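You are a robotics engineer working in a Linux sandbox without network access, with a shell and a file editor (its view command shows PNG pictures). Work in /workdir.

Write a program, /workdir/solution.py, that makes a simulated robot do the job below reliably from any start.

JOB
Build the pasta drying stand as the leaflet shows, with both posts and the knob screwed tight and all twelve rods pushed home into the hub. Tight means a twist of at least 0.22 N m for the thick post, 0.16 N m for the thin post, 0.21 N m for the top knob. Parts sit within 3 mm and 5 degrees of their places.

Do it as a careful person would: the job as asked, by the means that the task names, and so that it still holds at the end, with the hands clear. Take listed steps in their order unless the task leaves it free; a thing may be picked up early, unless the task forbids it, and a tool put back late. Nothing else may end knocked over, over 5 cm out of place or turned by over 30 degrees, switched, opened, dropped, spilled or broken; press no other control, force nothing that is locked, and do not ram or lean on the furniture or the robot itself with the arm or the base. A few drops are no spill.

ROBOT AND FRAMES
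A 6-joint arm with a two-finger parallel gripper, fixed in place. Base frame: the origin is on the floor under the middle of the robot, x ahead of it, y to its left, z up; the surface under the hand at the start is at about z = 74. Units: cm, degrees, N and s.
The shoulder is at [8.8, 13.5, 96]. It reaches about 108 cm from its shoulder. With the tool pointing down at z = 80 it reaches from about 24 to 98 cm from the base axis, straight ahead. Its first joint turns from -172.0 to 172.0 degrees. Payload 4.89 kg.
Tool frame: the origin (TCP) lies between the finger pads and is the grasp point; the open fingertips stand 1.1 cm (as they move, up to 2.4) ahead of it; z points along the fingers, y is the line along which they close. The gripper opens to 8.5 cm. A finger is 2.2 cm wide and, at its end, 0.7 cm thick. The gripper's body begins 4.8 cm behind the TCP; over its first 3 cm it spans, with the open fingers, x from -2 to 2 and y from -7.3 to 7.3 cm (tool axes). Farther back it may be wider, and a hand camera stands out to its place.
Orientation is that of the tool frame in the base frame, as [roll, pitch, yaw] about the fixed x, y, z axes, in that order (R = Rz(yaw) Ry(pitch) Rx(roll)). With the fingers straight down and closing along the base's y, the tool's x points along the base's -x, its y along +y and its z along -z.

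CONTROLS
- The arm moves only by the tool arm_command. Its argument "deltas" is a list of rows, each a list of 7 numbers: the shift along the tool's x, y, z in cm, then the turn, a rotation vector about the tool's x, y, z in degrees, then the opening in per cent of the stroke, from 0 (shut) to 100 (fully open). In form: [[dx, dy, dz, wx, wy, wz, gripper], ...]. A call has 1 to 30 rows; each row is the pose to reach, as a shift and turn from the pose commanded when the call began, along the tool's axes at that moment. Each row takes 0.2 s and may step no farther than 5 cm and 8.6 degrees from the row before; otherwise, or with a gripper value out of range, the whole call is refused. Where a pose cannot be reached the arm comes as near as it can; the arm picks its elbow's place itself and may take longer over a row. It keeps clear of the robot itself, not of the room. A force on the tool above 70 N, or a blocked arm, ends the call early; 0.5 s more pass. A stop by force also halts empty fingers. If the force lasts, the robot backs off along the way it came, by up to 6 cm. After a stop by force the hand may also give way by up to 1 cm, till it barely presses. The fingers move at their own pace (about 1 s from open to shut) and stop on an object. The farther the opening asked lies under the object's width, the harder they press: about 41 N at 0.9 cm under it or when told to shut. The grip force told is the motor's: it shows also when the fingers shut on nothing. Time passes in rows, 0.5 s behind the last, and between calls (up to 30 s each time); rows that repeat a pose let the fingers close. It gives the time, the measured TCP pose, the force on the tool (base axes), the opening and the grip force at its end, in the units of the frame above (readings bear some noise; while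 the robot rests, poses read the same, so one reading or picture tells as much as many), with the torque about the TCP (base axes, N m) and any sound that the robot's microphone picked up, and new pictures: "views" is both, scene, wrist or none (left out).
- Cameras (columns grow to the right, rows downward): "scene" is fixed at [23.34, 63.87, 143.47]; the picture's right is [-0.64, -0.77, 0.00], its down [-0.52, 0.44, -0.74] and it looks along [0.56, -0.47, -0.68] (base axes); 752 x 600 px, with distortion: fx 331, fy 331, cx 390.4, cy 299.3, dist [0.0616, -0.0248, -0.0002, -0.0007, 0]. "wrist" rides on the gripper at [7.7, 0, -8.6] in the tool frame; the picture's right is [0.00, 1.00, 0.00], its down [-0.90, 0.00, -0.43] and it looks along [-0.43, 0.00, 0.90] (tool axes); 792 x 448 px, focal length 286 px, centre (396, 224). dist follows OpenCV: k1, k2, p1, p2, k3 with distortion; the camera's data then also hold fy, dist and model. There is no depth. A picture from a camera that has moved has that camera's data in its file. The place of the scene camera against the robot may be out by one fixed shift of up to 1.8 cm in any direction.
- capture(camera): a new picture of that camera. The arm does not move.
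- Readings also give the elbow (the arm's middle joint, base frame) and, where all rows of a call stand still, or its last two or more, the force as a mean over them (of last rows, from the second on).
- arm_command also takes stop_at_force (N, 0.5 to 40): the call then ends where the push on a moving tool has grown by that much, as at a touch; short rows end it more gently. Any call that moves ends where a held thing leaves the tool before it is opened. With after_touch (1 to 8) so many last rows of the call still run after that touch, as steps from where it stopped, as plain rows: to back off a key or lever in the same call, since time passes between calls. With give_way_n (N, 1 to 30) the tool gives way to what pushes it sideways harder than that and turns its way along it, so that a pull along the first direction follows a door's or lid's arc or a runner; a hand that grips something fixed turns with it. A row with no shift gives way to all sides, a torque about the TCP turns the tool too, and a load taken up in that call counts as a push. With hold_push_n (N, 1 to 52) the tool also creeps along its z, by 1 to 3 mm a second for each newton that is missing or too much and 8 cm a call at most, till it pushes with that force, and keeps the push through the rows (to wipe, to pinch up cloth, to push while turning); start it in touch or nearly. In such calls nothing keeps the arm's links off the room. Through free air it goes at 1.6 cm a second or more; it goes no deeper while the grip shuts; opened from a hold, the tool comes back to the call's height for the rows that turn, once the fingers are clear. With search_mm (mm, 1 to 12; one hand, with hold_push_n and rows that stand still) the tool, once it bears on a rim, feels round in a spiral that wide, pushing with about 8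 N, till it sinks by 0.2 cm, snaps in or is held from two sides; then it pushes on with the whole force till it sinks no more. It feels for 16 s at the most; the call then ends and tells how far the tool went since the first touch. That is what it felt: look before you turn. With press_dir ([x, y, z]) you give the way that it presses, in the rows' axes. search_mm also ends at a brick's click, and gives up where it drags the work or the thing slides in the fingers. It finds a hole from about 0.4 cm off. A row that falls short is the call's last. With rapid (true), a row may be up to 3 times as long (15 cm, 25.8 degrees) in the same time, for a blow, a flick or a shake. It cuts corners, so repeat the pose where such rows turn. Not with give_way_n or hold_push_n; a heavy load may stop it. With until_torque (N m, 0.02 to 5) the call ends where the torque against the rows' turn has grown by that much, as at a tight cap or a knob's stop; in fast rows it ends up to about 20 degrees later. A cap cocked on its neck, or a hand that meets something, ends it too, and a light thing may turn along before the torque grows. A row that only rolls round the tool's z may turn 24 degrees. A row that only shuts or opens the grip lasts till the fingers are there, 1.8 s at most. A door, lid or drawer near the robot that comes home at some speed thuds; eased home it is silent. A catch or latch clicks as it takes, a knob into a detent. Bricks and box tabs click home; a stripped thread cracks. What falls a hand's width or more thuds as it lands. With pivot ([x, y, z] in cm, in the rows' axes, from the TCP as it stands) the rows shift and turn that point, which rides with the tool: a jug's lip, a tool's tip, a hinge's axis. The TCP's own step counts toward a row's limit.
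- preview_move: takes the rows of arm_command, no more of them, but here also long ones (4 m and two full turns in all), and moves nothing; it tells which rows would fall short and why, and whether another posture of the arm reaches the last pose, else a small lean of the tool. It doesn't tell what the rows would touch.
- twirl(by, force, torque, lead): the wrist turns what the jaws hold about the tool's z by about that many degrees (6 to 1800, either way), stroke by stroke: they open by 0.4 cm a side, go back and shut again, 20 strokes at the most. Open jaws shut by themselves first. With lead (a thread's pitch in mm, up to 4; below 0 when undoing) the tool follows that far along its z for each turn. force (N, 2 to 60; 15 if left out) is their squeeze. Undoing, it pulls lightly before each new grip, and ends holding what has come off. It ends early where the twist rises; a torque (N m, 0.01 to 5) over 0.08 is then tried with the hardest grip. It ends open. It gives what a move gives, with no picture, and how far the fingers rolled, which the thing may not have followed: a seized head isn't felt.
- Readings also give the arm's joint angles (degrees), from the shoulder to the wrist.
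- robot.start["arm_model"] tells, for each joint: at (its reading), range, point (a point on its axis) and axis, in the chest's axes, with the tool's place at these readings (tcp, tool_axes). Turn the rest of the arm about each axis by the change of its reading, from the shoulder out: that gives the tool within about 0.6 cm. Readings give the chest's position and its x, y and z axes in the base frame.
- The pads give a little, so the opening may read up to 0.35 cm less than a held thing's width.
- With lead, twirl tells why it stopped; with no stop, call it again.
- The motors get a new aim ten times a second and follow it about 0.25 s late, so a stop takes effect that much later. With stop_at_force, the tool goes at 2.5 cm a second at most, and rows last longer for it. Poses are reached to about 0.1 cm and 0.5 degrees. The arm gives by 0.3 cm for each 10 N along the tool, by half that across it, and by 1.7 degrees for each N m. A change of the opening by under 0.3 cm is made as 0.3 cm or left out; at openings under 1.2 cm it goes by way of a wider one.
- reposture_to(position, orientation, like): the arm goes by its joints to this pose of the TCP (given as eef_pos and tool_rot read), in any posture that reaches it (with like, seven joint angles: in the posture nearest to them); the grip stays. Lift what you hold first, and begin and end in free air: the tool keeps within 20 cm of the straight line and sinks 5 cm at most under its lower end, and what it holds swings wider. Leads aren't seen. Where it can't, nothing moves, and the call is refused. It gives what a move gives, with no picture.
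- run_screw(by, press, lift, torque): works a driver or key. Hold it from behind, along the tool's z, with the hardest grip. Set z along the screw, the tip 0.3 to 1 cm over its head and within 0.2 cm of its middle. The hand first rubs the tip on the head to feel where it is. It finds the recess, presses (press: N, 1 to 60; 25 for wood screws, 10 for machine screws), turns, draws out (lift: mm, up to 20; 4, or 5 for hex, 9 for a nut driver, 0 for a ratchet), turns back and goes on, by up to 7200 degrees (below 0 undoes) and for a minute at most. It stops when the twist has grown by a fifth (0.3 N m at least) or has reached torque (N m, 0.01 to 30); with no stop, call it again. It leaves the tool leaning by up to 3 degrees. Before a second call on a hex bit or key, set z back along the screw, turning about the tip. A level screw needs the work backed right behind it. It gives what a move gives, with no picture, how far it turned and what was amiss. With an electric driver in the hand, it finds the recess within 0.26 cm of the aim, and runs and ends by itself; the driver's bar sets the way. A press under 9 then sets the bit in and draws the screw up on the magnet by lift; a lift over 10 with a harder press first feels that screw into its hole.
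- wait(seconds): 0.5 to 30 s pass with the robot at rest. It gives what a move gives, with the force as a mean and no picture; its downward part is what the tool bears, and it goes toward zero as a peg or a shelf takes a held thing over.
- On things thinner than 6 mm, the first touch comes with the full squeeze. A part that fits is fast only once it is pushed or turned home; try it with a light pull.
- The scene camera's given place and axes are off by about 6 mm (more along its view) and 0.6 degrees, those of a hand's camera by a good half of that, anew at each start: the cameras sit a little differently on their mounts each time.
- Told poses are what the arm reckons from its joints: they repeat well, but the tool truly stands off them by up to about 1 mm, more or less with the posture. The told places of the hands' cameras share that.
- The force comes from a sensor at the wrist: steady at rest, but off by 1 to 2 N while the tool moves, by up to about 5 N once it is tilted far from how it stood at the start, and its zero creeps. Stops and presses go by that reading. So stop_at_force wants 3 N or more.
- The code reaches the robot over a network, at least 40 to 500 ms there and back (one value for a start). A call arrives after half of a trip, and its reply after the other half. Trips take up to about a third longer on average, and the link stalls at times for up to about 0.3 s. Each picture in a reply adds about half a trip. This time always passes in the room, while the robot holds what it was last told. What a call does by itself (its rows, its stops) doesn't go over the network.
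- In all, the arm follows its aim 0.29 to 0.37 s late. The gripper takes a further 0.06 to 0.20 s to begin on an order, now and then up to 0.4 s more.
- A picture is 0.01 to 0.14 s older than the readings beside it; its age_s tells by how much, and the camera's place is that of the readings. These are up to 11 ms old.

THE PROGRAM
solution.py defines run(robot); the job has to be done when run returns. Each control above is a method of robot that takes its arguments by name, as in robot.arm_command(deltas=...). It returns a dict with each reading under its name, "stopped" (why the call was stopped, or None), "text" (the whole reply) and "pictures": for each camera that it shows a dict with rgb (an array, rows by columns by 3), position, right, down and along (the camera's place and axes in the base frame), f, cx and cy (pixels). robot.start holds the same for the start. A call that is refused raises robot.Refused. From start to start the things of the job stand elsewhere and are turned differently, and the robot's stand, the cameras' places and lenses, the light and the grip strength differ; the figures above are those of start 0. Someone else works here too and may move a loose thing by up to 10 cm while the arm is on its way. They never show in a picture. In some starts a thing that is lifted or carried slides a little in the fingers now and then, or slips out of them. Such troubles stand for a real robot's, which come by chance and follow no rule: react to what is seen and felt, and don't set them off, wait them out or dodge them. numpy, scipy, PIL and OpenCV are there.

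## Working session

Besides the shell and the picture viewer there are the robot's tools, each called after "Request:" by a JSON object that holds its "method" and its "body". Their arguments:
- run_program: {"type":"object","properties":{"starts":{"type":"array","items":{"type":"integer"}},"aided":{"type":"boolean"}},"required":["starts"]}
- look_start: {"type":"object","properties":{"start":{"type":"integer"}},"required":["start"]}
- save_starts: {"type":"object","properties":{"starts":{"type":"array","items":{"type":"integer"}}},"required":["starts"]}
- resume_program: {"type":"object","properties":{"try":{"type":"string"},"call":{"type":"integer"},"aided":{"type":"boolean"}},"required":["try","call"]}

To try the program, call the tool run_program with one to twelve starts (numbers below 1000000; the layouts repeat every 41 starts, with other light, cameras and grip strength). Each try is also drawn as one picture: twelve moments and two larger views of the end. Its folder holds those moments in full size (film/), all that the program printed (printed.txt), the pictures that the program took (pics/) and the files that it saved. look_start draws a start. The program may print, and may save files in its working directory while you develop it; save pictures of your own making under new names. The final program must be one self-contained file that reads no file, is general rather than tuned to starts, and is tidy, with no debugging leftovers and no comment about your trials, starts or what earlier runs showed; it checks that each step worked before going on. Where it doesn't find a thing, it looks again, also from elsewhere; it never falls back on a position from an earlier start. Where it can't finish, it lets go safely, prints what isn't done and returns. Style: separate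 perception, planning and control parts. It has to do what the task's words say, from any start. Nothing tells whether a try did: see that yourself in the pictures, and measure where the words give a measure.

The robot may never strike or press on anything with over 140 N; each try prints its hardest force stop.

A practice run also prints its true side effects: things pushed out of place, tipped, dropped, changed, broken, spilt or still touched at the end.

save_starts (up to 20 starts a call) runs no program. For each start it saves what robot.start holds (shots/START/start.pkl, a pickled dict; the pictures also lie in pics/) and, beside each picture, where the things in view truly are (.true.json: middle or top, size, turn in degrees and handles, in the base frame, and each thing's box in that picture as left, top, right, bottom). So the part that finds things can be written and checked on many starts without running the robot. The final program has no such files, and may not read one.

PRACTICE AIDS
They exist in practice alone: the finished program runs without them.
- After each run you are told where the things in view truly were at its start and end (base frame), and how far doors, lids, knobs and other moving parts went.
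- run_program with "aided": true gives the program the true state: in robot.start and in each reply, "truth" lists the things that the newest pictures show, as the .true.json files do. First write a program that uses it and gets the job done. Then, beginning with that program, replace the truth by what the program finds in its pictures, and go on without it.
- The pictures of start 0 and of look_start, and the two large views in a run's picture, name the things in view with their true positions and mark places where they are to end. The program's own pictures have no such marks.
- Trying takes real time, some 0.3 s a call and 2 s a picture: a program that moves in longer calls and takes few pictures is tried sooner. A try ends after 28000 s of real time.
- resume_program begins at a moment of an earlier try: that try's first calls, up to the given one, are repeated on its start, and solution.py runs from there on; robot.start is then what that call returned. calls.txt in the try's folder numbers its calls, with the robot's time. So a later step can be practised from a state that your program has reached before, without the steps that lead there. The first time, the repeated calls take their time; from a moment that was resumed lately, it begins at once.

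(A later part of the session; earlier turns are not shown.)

```bash
cd /workdir && cat src/20_perception.py
```

```text
# =============================================================================
# Perception
# =============================================================================

# Mean and spread of (log brightness, log red/green, log blue/green), all against the table top.
COLOURS = {
    "table": ((-0.10, 0.00, 0.00), (0.22, 0.03, 0.04)),
    "white": ((0.45, 0.035, -0.01), (0.16, 0.03, 0.04)),
    "dark": ((-1.00, 0.04, -0.02), (0.30, 0.06, 0.06)),
    "tile": ((0.00, 0.26, -0.11), (0.30, 0.05, 0.04)),
    "blue": ((-0.30, -0.27, 0.44), (0.35, 0.10, 0.13)),
    "red": ((-0.35, 0.80, -0.07), (0.40, 0.20, 0.08)),
    "brass": ((-0.30, 0.26, -0.62), (0.50, 0.08, 0.15)),
    "wood": ((-0.35, 0.32, -0.32), (0.35, 0.06, 0.08)),
    "beige": ((0.18, 0.16, -0.23), (0.24, 0.035, 0.055)),
}

# How far a thing may be from where it is expected: shifts in cm, then turns in degrees.
ON_TABLE = np.array([3, 3, 0.02, 0.1, 0.1, 20])
ANYHOW = np.array([3, 3, 1, 10, 10, 10])
ON_STUD = np.array([0.3, 0.3, 0.5, 0.3, 0.3, 0.3])
IN_FINGERS = np.array([1, 0.03, 1, 0.3, 10, 0.3])
IN_PINCH = np.array([1, 0.3, 1, 3, 10, 5])
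MOUNT_SLACK = np.array([0.4, 0.4, 0.6, 0.4, 0.4, 0.4])


class Camera:
    """What all wrist pictures share: the mount's error and the light's colour on the table."""

    def __init__(self):
        self.error = np.zeros(6)
        self.tint = None

    def table_colour(self, tones):
        """The table's tone in one picture, taken from its smooth, grey areas."""
        smooth = cv2.GaussianBlur(tones[..., 0], (0, 0), 1.5)
        rough = cv2.blur(abs(cv2.Laplacian(smooth, -1)), (15, 15))
        calm = tones[:250:2, ::2][rough[:250:2, ::2] < 0.008]
        tint = np.zeros(2) if self.tint is None else self.tint
        grey = calm
        for width in (0.2, 0.08, 0.04) if self.tint is None else (0.04,):
            near = calm[abs(calm[:, 1:] - tint).max(axis=1) < width]
            if len(near) > 500:
                grey, tint = near, np.median(near[:, 1:], axis=0)
        if len(grey) == 0:
            grey = tones.reshape(-1, 3)
        return np.array([np.percentile(grey[:, 0], 45), *(tint if self.tint is None else self.tint)])


class View:
    """One wrist picture, with where it was taken from."""

    def __init__(self, picture, tool, opening, camera):
        self.camera, self.tool = camera, tool
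        self.told = Pose(np.array(picture["position"], float),
                         np.column_stack([picture[k] for k in ("right", "down", "along")]))
        self.focal, self.middle = picture["f"], np.array([picture["cx"], picture["cy"]])
        rgb = cv2.GaussianBlur(np.asarray(picture["rgb"], np.float32), (0, 0), 0.7)
        self.size = np.array(rgb.shape[1::-1])
        mix = np.array([[1 / 3, 1, 0], [1 / 3, -1, -1], [1 / 3, 0, 1]], np.float32)
        self.tones = np.log(rgb + 6) @ mix
        self.table = camera.table_colour(self.tones)
        self.signal = rgb @ (mix * [1, 1.5, 1.5]).astype(np.float32) / float(np.exp(self.table[0]))
        self.hand = [box(tool, *spans) for spans in finger_boxes(opening)]
        self.hand.append(box(tool, (-2, 2), (-7.3, 7.3), (-9, -5.4)))
        self._shares = None

    @property
    def pose(self):
        return self.told @ small_motion(self.camera.error)

    def project(self, points):
        q = self.pose.local(points)
        return self.middle + self.focal * q[..., :2] / np.maximum(q[..., 2:], 0.01)

    def sees(self, points, solids=()):
        pixels, eye = self.project(points), self.pose.p
        seen = np.all((pixels > 2) & (pixels < self.size - 3), axis=-1)
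        for solid in (*self.hand, *solids):
            seen[seen] = ~solid.hides(eye, points[seen])
        return seen

    def share(self, colour):
        """For each pixel, the belief that it has this colour."""
        if self._shares is None:
            tones = self.tones - self.table.astype(np.float32)
            weights = {name: (1 + (((tones - np.float32(mean)) / np.float32(spread)) ** 2).sum(axis=2) / 8)
                       ** -5.5 / float(np.prod(spread)) for name, (mean, spread) in COLOURS.items()}
            total = sum(weights.values())
            self._shares = {name: (255 * w / total).astype(np.uint8) for name, w in weights.items()}
        return self._shares[colour]

    def colour_at(self, colour, points):
        u, v = np.moveaxis(np.clip(np.rint(self.project(points)), 0, self.size - 1).astype(int), -1, 0)
        return self.share(colour)[v, u] / 255


def sample(image, pixels):
    return map_coordinates(image, [pixels[..., 1], pixels[..., 0]], np.float32, order=1, mode="nearest")


# ---- finding things by colour and shape -------------------------------------

def grid(middle, reach, step):
    """Points on the table within a distance of a place."""
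    ticks = np.arange(-reach, reach + step / 2, step)
    offsets = np.stack([*np.meshgrid(ticks, ticks), np.zeros((len(ticks),) * 2)], axis=-1).reshape(-1, 3)
    return flat(middle) + Z * TABLE + offsets[norm(offsets, axis=1) <= reach]


def colour_seen(views, colour, points, solids=()):
    """The mean belief in a colour at points, over the views that see them; 0 if none does."""
    total, count = np.zeros((2, *points.shape[:-1]))
    for view in views:
        seen = view.sees(points, solids)
        total += seen * view.colour_at(colour, points)
        count += seen
    return total / np.maximum(count, 1)


def contrast(views, colour, probes, solids):
    """How much more of a colour each candidate has just inside its outline than just outside."""
    total = weight = 0
    for view in views:
        inner, outer = probes(view.pose.p)
        seen = view.sees(inner, solids) & view.sees(outer, solids)
        gain = seen * (view.colour_at(colour, inner) - view.colour_at(colour, outer))
        trust = seen.mean(axis=-1) ** 3
        total = total + trust * gain.sum(axis=-1) / np.maximum(seen.sum(axis=-1), 1)
        weight = weight + trust
    return total / np.maximum(weight, 0.5)


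def cylinder_outline(eye, centres, axes, length, radius, sides):
    """Points round the outlines of many cylinders as seen from an eye."""
    sight = centres - eye
    side = unit(np.cross(axes, sight))
    front = np.cross(side, axes) * -np.sign(dot(axes, sight) + 1e-9)[:, None]
    arc = np.radians([30, 70, 110, 150])
    flank = np.linspace(-0.8, 0.8, sides)
    around = np.concatenate([arc, -arc, np.zeros(sides), np.full(sides, np.pi)])[:, None]
    along = np.concatenate([np.ones(4), -np.ones(4), flank, flank])[:, None]
    return (centres[:, None] + axes[:, None] * along * length / 2
            + radius * (side[:, None] * np.cos(around) + front[:, None] * np.sin(around)))


def likeness(views, part, centres, axes, solids=()):
    """How well the pictures show the part at each of many places."""
    gap, sides = np.clip(0.25 * part.radius, 0.3, 0.8), int(part.length / 2) + 1

    def probes(eye):
        return [cylinder_outline(eye, centres, axes, part.length + 2 * grow, part.radius + grow, sides)
                for grow in (-gap, gap)]

    return contrast(views, part.colour, probes, solids) if len(centres) else np.zeros(0)


def candidates(views, part, area, height, lying, solids=(), most=1):
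    """The likeliest places of a part whose middle is at a height over the area."""
    centres = area + Z * height
    probes = heading(np.arange(0, 360, 90)) * 0.85 * part.radius if part.radius > 6 else np.zeros((1, 3))
    centres = centres[colour_seen(views, part.colour, centres[:, None] + probes, solids).mean(axis=1) > 0.3]
    ways = heading(np.arange(0, 180, min(15, 50 * part.radius / part.length))) if lying else Z[None]
    centres, axes = np.repeat(centres, len(ways), axis=0), np.tile(ways, (len(centres), 1))
    for sign in (1, -1) if part.radius < 6 else ():
        keep = colour_seen(views, part.colour, centres + sign * 0.4 * part.length * axes, solids) > 0.3
        centres, axes = centres[keep], axes[keep]
    scores, found = likeness(views, part, centres, axes, solids), []
    while len(found) < most and np.any(scores > 0.35):
        best = scores.argmax()
        found.append(Thing.about(part, centres[best], axes[best]))
        scores[found[-1].solids()[0].distance(centres) < 0.4] = 0
    return found


def find_table(views, near):
    """The frame in the middle of the table top, x pointing away from the robot."""
    ticks = np.arange(-130, 131.0)
    cells = np.stack([*np.meshgrid(ticks, ticks, indexing="ij"), np.zeros((len(ticks),) * 2)], axis=-1)
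    middle = flat(near) + Z * TABLE
    top = colour_seen(views, "table", cells + middle).astype(np.float32)
    size, best = np.array(TABLE_SIZE[::-1], int), (-np.inf, None)
    for yaw in azimuth(near) + np.arange(-80, 80, 1.0):
        turned = sample(top, (cells @ turn(Z * yaw).T)[..., 1::-1] - ticks[0])
        inner, whole, outer = (cv2.boxFilter(turned, -1, tuple(map(int, size + grow)), normalize=False)
                               for grow in (-5, 1, 7))
        score = (whole - inner) - (outer - whole)
        cell = np.unravel_index(score.argmax(), score.shape)
        best = max(best, (score[cell], upright(upright(middle, yaw).world(cells[cell]), yaw)), key=lambda b: b[0])
    return best[1]


def find_leaflet(views, area):
    """The frame on the leaflet's lower edge, or None."""
    slope = np.array([np.sin(np.radians(LEAFLET_LEAN)), 0, np.cos(np.radians(LEAFLET_LEAN))])
    spots = area[colour_seen(views, "white", area + Z * 0.5) > 0.3]
    yaws = np.arange(0, 360, 2.0)
    spots, backs = np.repeat(spots, len(yaws), axis=0), np.tile(heading(yaws), (len(spots), 1))

    def on_sheet(sideways, up):
        return (spots[:, None] + np.cross(Z, backs)[:, None] * np.array(sideways)[:, None]
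                + (backs * slope[0] + Z * slope[2])[:, None] * np.array(up)[:, None])

    for sideways, up, colour in ((19, 0.8, "white"), (-19, 0.8, "white"), (0, -2.5, "table")):
        keep = colour_seen(views, colour, on_sheet([sideways], [up])[:, 0]) > 0.3
        spots, backs = spots[keep], backs[keep]
    if len(spots) == 0:
        return None
    edge, rise = np.linspace(-19, 19, 9), np.linspace(2, LEAFLET_SLANT - 3, 6)

    def border(grow):
        flank = np.full(6, LEAFLET_WIDTH / 2 + grow)
        return on_sheet([*edge, *flank, *-flank], [*np.full(9, -grow), *rise, *rise])

    scores = contrast(views, "white", lambda eye: (border(-0.6), border(0.8)), ())
    best = scores.argmax()
    return upright(spots[best], azimuth(backs[best])) if scores[best] > 0.4 else None


# ---- measuring things by their edges ----------------------------------------

def outline(view, thing):
    """Points on a thing's visible outline and bore, with their outward normals in the picture."""
    frame, solids, pieces = thing.frame, thing.solids(), []
    circle = heading(np.arange(0, 360, 7.5))
    for i, lump in enumerate(thing.part.lumps):
        rings = np.vstack([circle * r + Z * h for h, r in lump])
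        pieces.append((rings, 1, solids[:i] + solids[i + 1:len(thing.part.lumps)]))
    if thing.part.hole:
        pieces.append((circle * thing.part.hole[1] + Z * thing.part.hole[0], -1, []))
    points, normals = [np.zeros((0, 3))], [np.zeros((0, 2))]
    for rings, outward, own in pieces:
        rings = frame.world(rings)
        rings = rings[view.pose.local(rings)[:, 2] > 1]
        if len(rings) < 3:
            continue
        pixels = view.project(rings)
        hull = cv2.convexHull(pixels.astype(np.float32), returnPoints=False)[:, 0]
        hull = np.append(hull, hull[0])
        steps = np.diff(pixels[hull], axis=0)
        run = np.append(0, np.cumsum(norm(steps, axis=1)))
        marks = np.linspace(0, run[-1], int(np.clip(run[-1] / 3, 12, 150)), endpoint=False)
        spots = np.column_stack([np.interp(marks, run, c) for c in rings[hull].T])
        along = unit(steps[np.searchsorted(run, marks, "right") - 1])
        seen = view.sees(spots, own)
        points.append(spots[seen])
        normals.append(outward * along[seen, ::-1] * [1, -1])
    return np.vstack(points), np.vstack(normals)


@dataclass
class Edges:
    """Where a picture shows edges near a thing's outline."""
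    points: np.ndarray     # on the outline
    slopes: np.ndarray     # pixels along the normal for each cm that a point moves
    offsets: np.ndarray    # pixels from the outline to the edge
    weights: np.ndarray

    def rows(self, frame):
        """How the outline's offsets change with a small motion in a frame."""
        twist = np.radians(np.cross(self.points - frame.p, self.slopes))
        return np.hstack([self.slopes @ frame.R, twist @ frame.R])

    def support(self):
        """The share of the outline that lies on an edge of the right colour."""
        near = abs(self.offsets) < np.maximum(1.2, 0.09 * norm(self.slopes, axis=1))
        return float(np.sum(near & (self.weights > 0.25)) / max(len(near), 12))


def find_edges(view, thing, reach, solids=()):
    """Looks across the outline, up to reach cm to either side, for the part's edge."""
    points, normals = outline(view, thing)
    seen = view.sees(points, solids)
    points, normals = points[seen], normals[seen]
    pose, pixels = view.pose, view.project(points)
    scale = view.focal / pose.local(points)[:, 2:]
    slopes = scale * np.column_stack([normals, -dot(normals, pixels - view.middle) / view.focal]) @ pose.R.T
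    width = np.maximum(reach * scale, 2.0)
    span = np.ceil(width.max(initial=0)) + 4
    steps = np.arange(-span, span + 0.25, 0.5)
    lines = pixels[:, None] + normals[:, None] * steps[:, None]
    profiles = np.stack([sample(view.signal[..., c], lines) for c in range(3)], axis=-1)
    change = 2 * norm(gaussian_filter1d(profiles, 1.4, axis=1, order=1), axis=-1)
    own = gaussian_filter1d(sample(view.share(thing.part.colour), lines) / 255, 1.5, axis=1)
    inside, outside = np.roll(own, 5, axis=1), np.roll(own, -5, axis=1)
    merit = np.minimum(change / 0.05, 1) * (0.4 * inside + 0.6 * np.maximum(inside - outside, 0) + 0.05)
    peaks = (change >= np.roll(change, 1, axis=1)) & (change > np.roll(change, -1, axis=1))
    merit *= peaks & (abs(steps) <= width)
    best = np.argmax(merit * np.sqrt(change) * (1 - 0.4 * (steps / width) ** 2), axis=1)
    i, best = np.arange(len(best)), np.clip(best, 1, len(steps) - 2)
    before, peak, after = (change[i, best + k] for k in (-1, 0, 1))
    shift = 0.5 * (after - before) / np.maximum(2 * peak - before - after, 1e-9)
    return Edges(points, slopes, steps[best] + 0.5 * np.clip(shift, -1, 1), merit[i, best])


def robust_step(rows, offsets, weights, x, slack):
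    """A least-squares step that discounts stray edges and keeps x within its slack."""
    step = np.zeros(len(x))
    for scale in (8, 4, 2, 1, 0.7, 0.5, 0.5):
        w = weights / (1 + ((offsets - rows @ step) / scale) ** 2) / 2
        step = np.linalg.solve((rows.T * w) @ rows + np.diag(slack ** -2.0),
                               (rows.T * w) @ offsets - x / slack ** 2)
    return step


def fit(views, thing, slack, solids=(), frame=None, reach=0.8):
    """Moves a thing, within its slack in a frame, onto the pictures' edges. Gives its support too."""
    frame = frame or upright(thing.centre)
    x = np.zeros(6)
    for narrowing in (1, 0.5, 0.25, 0.15, 0.15):
        moved = thing.moved(frame @ small_motion(x) @ frame.inverse())
        found = [find_edges(view, moved, reach * narrowing, solids) for view in views]
        edges = Edges(*(np.concatenate(c) for c in zip(*(vars(e).values() for e in found))))
        pivot = frame.shifted(frame.R @ x[:3])
        x = x + robust_step(edges.rows(pivot), edges.offsets, edges.weights, x, slack)
    return thing.moved(frame @ small_motion(x) @ frame.inverse()), edges.support()


def calibrate(camera, views, things, solids=()):
    """Finds the camera mount's error from upright things seen in several views; refines them too."""
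    slack = np.concatenate([MOUNT_SLACK, np.full(2 * len(things), 5.0)])
    for reach in (1.5, 0.8, 0.4, 0.2, 0.15):
        rows, offsets, weights = [], [], []
        for view, (i, thing) in product(views, enumerate(things)):
            edges = find_edges(view, thing, reach, solids)
            block = np.zeros((len(edges.offsets), len(slack)))
            block[:, :6] = -edges.rows(view.pose)
            block[:, 6 + 2 * i:8 + 2 * i] = edges.slopes[:, :2]
            rows.append(block)
            offsets.append(edges.offsets)
            weights.append(edges.weights)
        x = np.concatenate([camera.error, np.zeros(2 * len(things))])
        step = robust_step(np.vstack(rows), np.concatenate(offsets), np.concatenate(weights), x, slack)
        camera.error = camera.error + step[:6]
        things = [replace(t, base=t.base + [*d, 0]) for t, d in zip(things, step[6:].reshape(-1, 2))]
    return things


def stud_contrast(views, thing, solids=()):
    """How strongly something stands out where the thing's stud should be."""
    spots = thing.base + thing.axis * np.linspace(thing.part.length + 0.3, thing.part.stud - 0.2, 8)[:, None]
    side, strengths = across(thing.axis)[0], [0.0]
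    for view in views:
        seen = spots[view.sees(spots, [*solids, thing.solids()[0]])]
        lines = sample(view.signal[..., 0], view.project(seen[:, None] + side * np.arange(-0.7, 0.8, 0.1)[:, None]))
        strengths.extend(abs(np.diff(lines, 2)).sum(axis=1))
    return np.mean(strengths)


def right_way_round(views, thing, solids=()):
    """Tells the top end of a lying part from its bottom."""
    both = (thing, thing.reversed())
    if thing.part.stud:
        return max(both, key=lambda t: stud_contrast(views, t, solids))
    if thing.part is KNOB:
        return max((fit(views, t, ON_TABLE, solids, reach=0.5) for t in both), key=lambda f: f[1])[0]
    return thing


def find_parts(views, part, area, solids=(), most=1):
    """Looks for loose parts in every way that they can rest on the table."""
    stances = [(part.length / 2, False)] if part is not ROD else [(REST_HEIGHT, True)]
    if part.radius < 2:
        stances.append((part.radius, True))
    fits = [fit(views, guess, ON_TABLE, solids) for height, lying in stances
            for guess in candidates(views, part, area, height, lying, solids, most + 1)]
    found = []
    for thing, support in sorted(fits, key=lambda f: -f[1]):
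        if support > 0.55 and all(other.solids()[0].distance(thing.centre) > 1.2 for other in found):
            found.append(right_way_round(views, thing, solids) if thing.lying else thing)
    return found[:most]


def hole_phase(views, hub, solids=()):
    """The azimuth of one of the hub's side holes, from the dark spots round its rim; or None."""
    angles, wave = np.arange(0, 360, 0.5), 0
    ways = heading(angles)
    for view in views:
        spots = hub.base + ways * HUB.radius + Z * (HOLE_HEIGHT + np.array([-0.25, 0, 0.25]))[:, None, None]
        tone = sample(view.tones[..., 0], view.project(spots)).mean(axis=0)
        tone = tone - gaussian_filter1d(tone, 30, mode="wrap")
        aside = wrap(angles - azimuth(view.pose.p - hub.base))
        window = np.cos(np.radians(2 * aside)) ** 2 * (abs(aside) < 45) * view.sees(spots[1], solids)
        wave -= np.sum(window * tone * np.exp(1j * np.radians(RODS * angles))) / max(window.sum(), 30)
    return np.degrees(np.angle(wave)) / RODS if abs(wave) > 0.1 * len(views) else None


def hole_offset(view, mouth, out):
    """How far to the left of its expected place a hole in the hub's rim is seen; or None."""
    plane = np.array([np.cross(Z, out), Z])
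    shifts = np.array(list(product(np.arange(-1.2, 1.21, 0.02), np.arange(-0.3, 0.31, 0.05))))
    rays = heading(np.linspace(-10, 190, 15))[:, :2] @ plane
    inner, outer = (sample(view.tones[..., 0], view.project(mouth + (shifts @ plane)[:, None] + rays * radius))
                    for radius in (HOLE_RADIUS - 0.07, HOLE_RADIUS + 0.07))
    scores = np.sort(outer - inner, axis=1)[:, :10].mean(axis=1)
    facing = unit(view.pose.p - mouth) @ out > 0.4
    return shifts[scores.argmax(), 0] if facing and scores.max() > 0.25 else None


def fit_held(view, guess, slack=None):
    """Fits a held part, given and returned in the tool frame. Gives its support too."""
    if slack is None:
        slack = IN_PINCH if guess.part is DISH else IN_FINGERS
    thing, support = fit([view], guess.moved(view.tool), slack, frame=view.tool @ PADS, reach=0.6)
    return thing.moved(view.tool.inverse()), support


def refit_held(view, before):
    """Finds a held part again, however it may have slid between the pads. Gives its support too."""
    eye = view.tool.local(view.pose.p)

    def unmoved(thing):
        ends = [(before.at(h), thing.at(h)) for h in (0, thing.part.length)]
        return all(norm(np.cross(unit(a - eye), b - a)) < 0.12 for a, b in ends)

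    seems, support = fit_held(view, before)
    if not unmoved(seems) or support < 0.5:
        steps = np.arange(-2, 2.1, 0.25)
        slides = [before.moved(view.tool @ PADS @ small_motion(np.array([x, 0, z, 0, tip, 0])) @ PADS.inverse())
                  for x, z, tip in product(steps, steps, range(-40, 41, 5))]
        scores = likeness([view], before.part, *np.array([(t.centre, t.axis) for t in slides]).swapaxes(0, 1))
        other, backing = fit_held(view, slides[scores.argmax()].moved(view.tool.inverse()))
        if backing > support + 0.05:
            seems, support = other, backing
    return before if unmoved(seems) else seems, support
```

```bash
cd /workdir && cat src/30_planning.py src/40_control.py
```

```text
# =============================================================================
# Planning
# =============================================================================

BASE_AXIS, SHOULDER_HEIGHT = np.array([6.0, 0.0, 0.0]), 96.0
UPPER_ARM, FOREARM, WRIST_OFFSET, WRIST_LINK, HAND = 42.5, 39.2, 13.4, 10.0, 24.2
ROLL_LIMIT = 168.0
STANDOFF = 9.0           # the hand looks at a part from this far behind its grasp
HOVER = 1.2              # a held part waits this far before its stud or hole


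def wrist_axes(places, pointing):
    """The wrist's centre, the normal of the arm's plane and the direction of the last wrist link."""
    centre = places - HAND * pointing
    reach = np.maximum(norm(flat(centre - BASE_AXIS), axis=-1), WRIST_OFFSET)
    left = heading(azimuth(centre - BASE_AXIS) - np.degrees(np.arcsin(WRIST_OFFSET / reach)) + 90)
    return centre, left, unit(np.cross(pointing, left))


def roll_of(places, turns):
    """The angle of the arm's last joint."""
    link, front = wrist_axes(places, turns[..., 2])[2], -turns[..., 0]
    return np.degrees(np.arctan2(dot(np.cross(link, front), turns[..., 2]), dot(link, front)))


def rolled(places, pointing, roll):
    """Tool orientations with the fingers pointing a given way and the last joint at a given angle."""
    link, a = wrist_axes(places, pointing)[2], np.radians(roll)[..., None]
    x = -link * np.cos(a) - np.cross(pointing, link) * np.sin(a)
    return np.stack([x, np.cross(pointing, x), pointing], axis=-1)


def arm_spheres(places, turns):
    """Spheres that cover the arm's links at tool poses, their radii, and which poses are in reach."""
    pointing = turns[..., 2]
    centre, left, link = wrist_axes(places, pointing)
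    shoulder = BASE_AXIS + Z * SHOULDER_HEIGHT
    wrist = centre - WRIST_LINK * link - WRIST_OFFSET * left
    span = norm(wrist - shoulder, axis=-1, keepdims=True)
    way = (wrist - shoulder) / span
    foot = (span ** 2 + UPPER_ARM ** 2 - FOREARM ** 2) / (2 * span)
    elbow = shoulder + way * foot + np.cross(way, left) * np.sqrt(np.maximum(UPPER_ARM ** 2 - foot ** 2, 0))
    reached = ((span[:, 0] < UPPER_ARM + FOREARM - 0.45) & (span[:, 0] > 22) & (abs(dot(pointing, left)) < 0.85)
               & (abs(roll_of(places, turns)) <= ROLL_LIMIT))
    links = [((shoulder + elbow) / 2 + 13.5 * left, elbow + 13.5 * left, 4, 6.5),
             (elbow + 8 * left, elbow, 2, 6.8), (elbow, wrist, 9, 5.0),
             (wrist - 1.5 * left, centre - WRIST_LINK * link, 4, 5.2),
             (centre - (WRIST_LINK + 2) * link, centre, 4, 5.0),
             (centre - 2 * pointing, places - 9.5 * pointing, 6, 4.7)]
    spheres = np.stack([a + (b - a) * t for a, b, n, _ in links for t in np.linspace(0, 1, n)], axis=1)
    return spheres, np.concatenate([np.full(n, r) for _, _, n, r in links]), reached


def hand_spheres(opening):
    """Spheres in the tool frame that cover the fingers and the camera, and their radii."""
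    points, radii = [np.array([8.2, 0, -9.7]), np.array([4.5, 0, -11.5])], [3.9, 3.0]
    for spans in finger_boxes(opening):
        ticks = [np.linspace(low, high, int((high - low) / 1.6) + 2) for low, high in spans]
        corners = list(product(*ticks))
        points += corners
        radii += [0.0 if spans[0][1] < 1.5 else 0.6] * len(corners)
    return np.array(points), np.array(radii)


def clearance(places, turns, opening, solids, load=None):
    """The least gap between the robot, with what it holds, and the solids; -9 where out of reach."""
    spheres, radii, reached = arm_spheres(places, turns)
    points, sizes = hand_spheres(opening)
    if load is not None:
        shell = load.shell()
        points, sizes = np.vstack([points, shell]), np.append(sizes, np.zeros(len(shell)))
    gaps = np.full(len(places), 9.0)
    hand = places[:, None] + points @ np.swapaxes(turns, 1, 2)
    for centres, margins in ((spheres, radii), (hand, sizes)):
        middle = centres.mean(axis=1)
        extent = norm(centres - middle[:, None], axis=-1).max(axis=1) + margins.max() + 3
        for solid in solids:
            near = reached & (solid.distance(middle) < extent)
            if near.any():
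                gaps[near] = np.minimum(gaps[near], (solid.distance(centres[near]) - margins).min(axis=1))
        gaps[(centres[..., 2] - margins).min(axis=1) < TABLE + 0.05] = -1
    return np.where(reached, gaps, -9.0)


def unpack(poses):
    return np.array([pose.p for pose in poses]), np.array([pose.R for pose in poses])


def between(start, goal, step, degrees=7.5):
    """Poses along a straight line, start left out, on which the last joint keeps within its range."""
    first, last = roll_of(*unpack([start, goal]))
    count = int(np.ceil(max(norm(goal.p - start.p) / step, 1)))
    while True:
        t = np.linspace(0, 1, count + 1)
        places = start.p + (goal.p - start.p) * t[:, None]
        pointing = unit(start.R[:, 2] + (goal.R[:, 2] - start.R[:, 2]) * t[:, None])
        turns = rolled(places, pointing, first + (last - first) * t)
        widest = norm(turn_vector(np.swapaxes(turns[:-1], 1, 2) @ turns[1:]), axis=1).max()
        if widest <= degrees or count > 200:
            return [Pose(*pose) for pose in zip(places[1:], turns[1:])]
        count = max(count + 1, int(count * widest / degrees))


def route(start, goal, opening, solids, load=None):
    """The corners of a short, low way clear of the solids, the goal last; or None."""
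    ends = clearance(*unpack([start, goal]), opening, solids, load)
    if ends[1] < -2:
        return None

    def free(a, b):
        places, turns = unpack(between(a, b, 1.2, 5))
        need = np.min([np.minimum(gap - 0.15 + 0.2 * norm(places - end.p, axis=1), 2.0)
                       for gap, end in zip(ends, (start, goal))], axis=0)
        return np.all(clearance(places, turns, opening, solids, load) >= need)

    def vias(end):
        roll, pointing = roll_of(end.p, end.R), end.R[:, 2]
        shifts = [Z * rise for rise in (4, 8, 13, 19, 25, 32, 39)] + [-pointing * 8]
        shifts += [Z * rise + heading(azimuth(end.p - BASE_AXIS) + side) * far for rise, far, side
                   in product((3, 12, 22, 32), (8, 16), (180, 120, -120, 60, -60, 0))]
        return [(0.0, end)] + [(norm(s) + 0.5 * norm(flat(s)), Pose(end.p + s, rolled(end.p + s, pointing, roll)))
                               for s in shifts]

    outs, ins, known = vias(start), vias(goal), {}
    pairs = sorted(product(outs, ins), key=lambda ab: ab[0][0] + ab[1][0] + norm(ab[0][1].p - ab[1][1].p))
    tries = 0
    for (_, a), (_, b) in pairs:
        for via, leg in ((a, (start, a)), (b, (b, goal))):
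            if via not in known:
                known[via] = via in (start, goal) or free(*leg)
        if known[a] and known[b]:
            if free(a, b):
                return [via for via in (a, b) if via not in (start, goal)] + [goal]
            tries += 1
            if tries > 400:
                break
    return None


@dataclass(frozen=True, eq=False)
class Grasp:
    thing: Thing
    pose: Pose
    opening: float       # on the way in
    width: float         # when shut on the part
    cost: float

    @property
    def held(self):
        """The part in the tool frame."""
        return self.thing.moved(self.pose.inverse())

    def carried_to(self, thing):
        """The same grasp on the part at a slightly different place."""
        R = swing(self.thing.axis, thing.axis)
        pose = Pose(thing.centre + R @ (self.pose.p - self.thing.centre), R @ self.pose.R)
        return replace(self, thing=thing, pose=pose)


def backed_off(pose, by):
    return pose.shifted(-pose.R[:, 2] * by)


def rim_grasps(dish):
    """Pinches of the dish's sloping wall."""
    for yaw, extra, flip in product(range(0, 360, 15), (0, 7, 14), (1, -1)):
        out, slope = heading(yaw), np.radians(12.5 + extra)
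        z, x = -Z * np.cos(slope) - out * np.sin(slope), flip * np.cross(Z, out)
        pose = Pose(out * 6.93 + Z * 0.8 - z * fingertip(0), np.column_stack([x, np.cross(z, x), z]))
        yield Grasp(dish, dish.frame @ pose, 2.2, 0.47, extra)


def top_grasps(thing):
    """Grasps from above of a standing part, the hub by its boss."""
    height, width = {THICK: (6.0, 3.6), THIN: (7.8, 2.8), HUB: (2.55, 3.8),
                     COLLAR: (0.15, 2.75), KNOB: (0.9, 3.25)}[thing.part]
    for yaw, lean in product(range(0, 360, 15), (0, 10, -10, 20, -20, 30, 40)):
        R = pointing_down(yaw, lean)
        tip = Z * (height + (1.12 * abs(np.sin(np.radians(lean))) if thing.part in (HUB, COLLAR) else 0))
        tip = tip + heading(yaw) * np.clip(lean / 60, -0.4, 0.4)
        yield Grasp(thing, thing.frame @ Pose(tip - R[:, 2] * fingertip(width), R), width + 1.7, width,
                    abs(lean) * (0.3 if lean > 0 else 0.5))


def side_grasp(thing, height, front, lean, bank, cost):
    """A grasp across a lying part; the tool's -x heads along front times its axis."""
    width = 2 * thing.part.radius
    R = turn(thing.axis * bank) @ pointing_down(azimuth(front * thing.axis), lean)
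    spot = thing.at(height)
    room = (spot[2] - TABLE - 0.15 - 1.12 * abs(R[2, 0]) - (width / 2 + 1.3) * abs(R[2, 1])) / -R[2, 2]
    depth = fingertip(width) - min(1.0, room)
    return Grasp(thing, Pose(spot - R[:, 2] * depth, R), width + (1.2 if thing.part is ROD else 1.8), width, cost)


def grasps(thing):
    part = thing.part
    if part is DISH:
        return list(rim_grasps(thing))
    if not thing.lying:
        return list(top_grasps(thing))
    if part is ROD:
        return [side_grasp(rod, height, front, lean, bank,
                           2 * abs(height - 6.3) + 8 * (front > 0) + 0.3 * abs(lean) + 0.4 * abs(bank))
                for rod, height, front, lean, bank in product(
                    (thing, thing.reversed()), (6.3, 5.2, 8.5), (-1, 1), (0, 12, -12, 22, -22, 32), (0, 15, -15))]
    return [side_grasp(thing, 0.72 * part.length, front, -front * slant, 0, abs(slant - 45) / 3 + 25 * (front < 0))
            for front, slant in product((1, -1), (50, 45, 38, 30, 22))]


def strain(poses, gaps):
    """A cost for tool poses that are tight or near the last joint's limits."""
    return 12 * np.maximum(1.2 - gaps, 0) ** 2 + (abs(roll_of(*unpack(poses))) / 110) ** 3


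def least_gap(poses, shifts, opening, solids):
    """The clearance of each pose, the least over some shifts of it."""
    places, turns = unpack(poses)
    return np.min([clearance(places + shift(turns), turns, opening, solids) for shift in shifts], axis=0)


def plan_placing(held, roll, opening, target, lead, solids):
    """The cost and the tool pose of the best way to set a held part at a target; or None.

    The part is given in the tool frame, and it comes to the target from an offset, its lead.
    """
    hand = held.frame.inverse()
    first = azimuth(-Z @ target.frame.R) - azimuth(hand.R[:, 2]) if target.lying else 0
    poses = [target.frame @ upright(np.zeros(3), first + spin) @ hand for spin in range(0, 360, 10)]
    places, turns = unpack(poses)
    gaps = least_gap(poses, (lambda R: 0, lambda R: lead, lambda R: -4 * R[..., 2]), opening, solids)
    costs = strain(poses, gaps) + abs(roll_of(places, turns) - roll) / 90 + 0.1 * angle(turns[..., 2], -Z)
    costs[gaps < 0.05] = np.inf
    return (costs.min(), poses[costs.argmin()]) if np.isfinite(costs.min()) else None


def plan_transfer(thing, target, lead, pick_solids, place_solids):
    """The best grasp of a thing with which it can be set at its target; or None."""
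    options = grasps(thing)
    poses = [grasp.pose for grasp in options]
    gaps = least_gap(poses, [lambda R, by=by: -by * R[..., 2] for by in (0, 4, STANDOFF)],
                     options[0].opening, pick_solids)
    costs = np.array([grasp.cost for grasp in options]) + strain(poses, gaps)
    best, least, tried = None, np.inf, 0
    for i in np.argsort(costs):
        if costs[i] > least or tried > 25:
            break
        grasp = options[i]
        placing = gaps[i] >= 0.1 and plan_placing(grasp.held, roll_of(grasp.pose.p, grasp.pose.R), grasp.opening,
                                                  target, lead, place_solids)
        tried += bool(placing)
        if placing and costs[i] + placing[0] < least:
            best, least = grasp, costs[i] + placing[0]
    return best


def viewpoints(target, distance, leans, solids, opening, load=None):
    """Free tool poses that have a target near the middle of the picture, the least twisted first."""
    poses = []
    for lean, side in product(leans, (0, 40, -40, 80, -80, 120, -120, 155, -155)):
        R = pointing_down(azimuth(target - BASE_AXIS) + side, lean)
        poses.append(Pose(target - R @ [7.7 - 0.3 * distance, 0, 0.95 * distance - 8.6], R))
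    gaps = clearance(*unpack(poses), opening, solids, load)
    return [pose for pose, gap in zip(poses, gaps) if gap > 2]


def overview(bearing, radius):
    """A tool pose high over the table."""
    return Pose(BASE_AXIS + heading(bearing) * radius + Z * (TABLE + 42), pointing_down(bearing, 5 * (radius > 70)))


# =============================================================================
# Control
# =============================================================================

STROKE = 8.5
GIVE = 0.012             # cm that the arm gives sideways for each newton


class Mishap(Exception):
    """A step did not go as planned; it may be tried again."""


class Arm:
    """Moves the tool through poses in the base frame and keeps the newest readings."""

    def __init__(self, robot, camera):
        self.robot, self.camera = robot, camera
        self.reply = robot.start
        self.aim = self.pose       # the commanded pose, from which rows count
        self.opening = STROKE

    @property
    def pose(self):
        turns = Rotation.from_euler("xyz", self.reply["tool_rot"], degrees=True).as_matrix()
        return Pose(np.array(self.reply["eef_pos"], float), turns)

    @property
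    def width(self):
        return self.reply["grip_width"]

    @property
    def roll(self):
        return self.reply["joint angles"][-1]

    @property
    def force(self):
        return np.array(self.reply["force"], float)

    @property
    def twist(self):
        return self.reply["torque"][2]

    def send(self, rows, **options):
        """Runs rows of shift and turn at the present opening. Tells whether they ran to their end."""
        deltas = [[*map(float, row), 100 * min(self.opening, STROKE) / STROKE] for row in rows]
        self.reply = self.robot.arm_command(deltas=deltas, views="none", **options)
        self.aim = self.aim @ small_motion(np.array(rows[-1], float))
        if self.reply["stopped"] or norm(self.aim.p - self.pose.p) > 0.7:
            self.aim = self.pose
        return not self.reply["stopped"]

    def follow(self, poses, **options):
        for i in range(0, len(poses), 30):
            steps = [self.aim.inverse() @ pose for pose in poses[i:i + 30]]
            if not self.send([[*step.p, *turn_vector(step.R)] for step in steps], **options):
                return False
        return True

    def travel(self, corners, step=4.5):
        """Goes through free air by straight legs, and keeps the reckoned aim from drifting."""
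        poses = []
        for start, goal in zip([self.aim, *corners], corners):
            poses += between(start, goal, step) + [goal]
        if not self.follow(poses):
            raise Mishap(f"a move was stopped: {self.reply['stopped']}")
        miss = self.aim.inverse() @ self.pose
        self.aim = self.aim @ small_motion(0.35 * np.append(miss.p, turn_vector(miss.R)))

    def feel(self, legs, force):
        """Creeps through (pose, cm a row) legs. Tells whether a touch ended the move."""
        poses, start = [], self.aim
        for goal, step in legs:
            poses += between(start, goal, step, 2)
            start = goal
        return not self.follow(poses, stop_at_force=force)

    def search(self, direction, push):
        """Feels round for a hole while pressing along a direction."""
        way = [float(c) for c in direction @ self.aim.R]
        self.send(np.zeros((3, 6)), hold_push_n=push, search_mm=5, press_dir=way)
        self.aim = self.pose

    def give_way(self, unloaded):
        """Follows the side push of a gripped thing that stands fast, till it has all but gone."""
        for _ in range(4):
            push = flat(self.force - unloaded)
            if norm(push) < 2:
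                break
            self.follow([self.aim.shifted(GIVE * push)] * 2)

    def grip(self, opening):
        self.opening = max(opening, 0.0)
        self.send(np.zeros((2, 6)))

    def look(self):
        picture = self.robot.capture(camera="wrist")["pictures"]["wrist"]
        return View(picture, self.pose, self.width, self.camera)

    def roll_to(self, roll, place):
        """Rolls the empty hand about its own axis and centres it on a place."""
        by = roll - self.roll
        turns = np.linspace(0, by, int(abs(by) / 23.5) + 2)
        if not self.send([[*self.aim.local(place), 0, 0, a] for a in turns]):
            raise Mishap(f"the hand could not turn back: {self.reply['stopped']}")

    def spin(self, degrees, torque):
        """Turns a held screw in. Tells whether it began to resist."""
        turns = np.linspace(0, degrees, int(degrees / 23) + 2)
        return not self.send([[0, 0, PITCH * a / 360, 0, 0, a] for a in turns], until_torque=torque)

    def wrench(self, degrees):
        """Turns a held screw on slowly and gives the torque with which it resists."""
        self.send([[0, 0, 0, 0, 0, a] for a in np.arange(2, degrees + 1, 2)])
        return self.twist
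```

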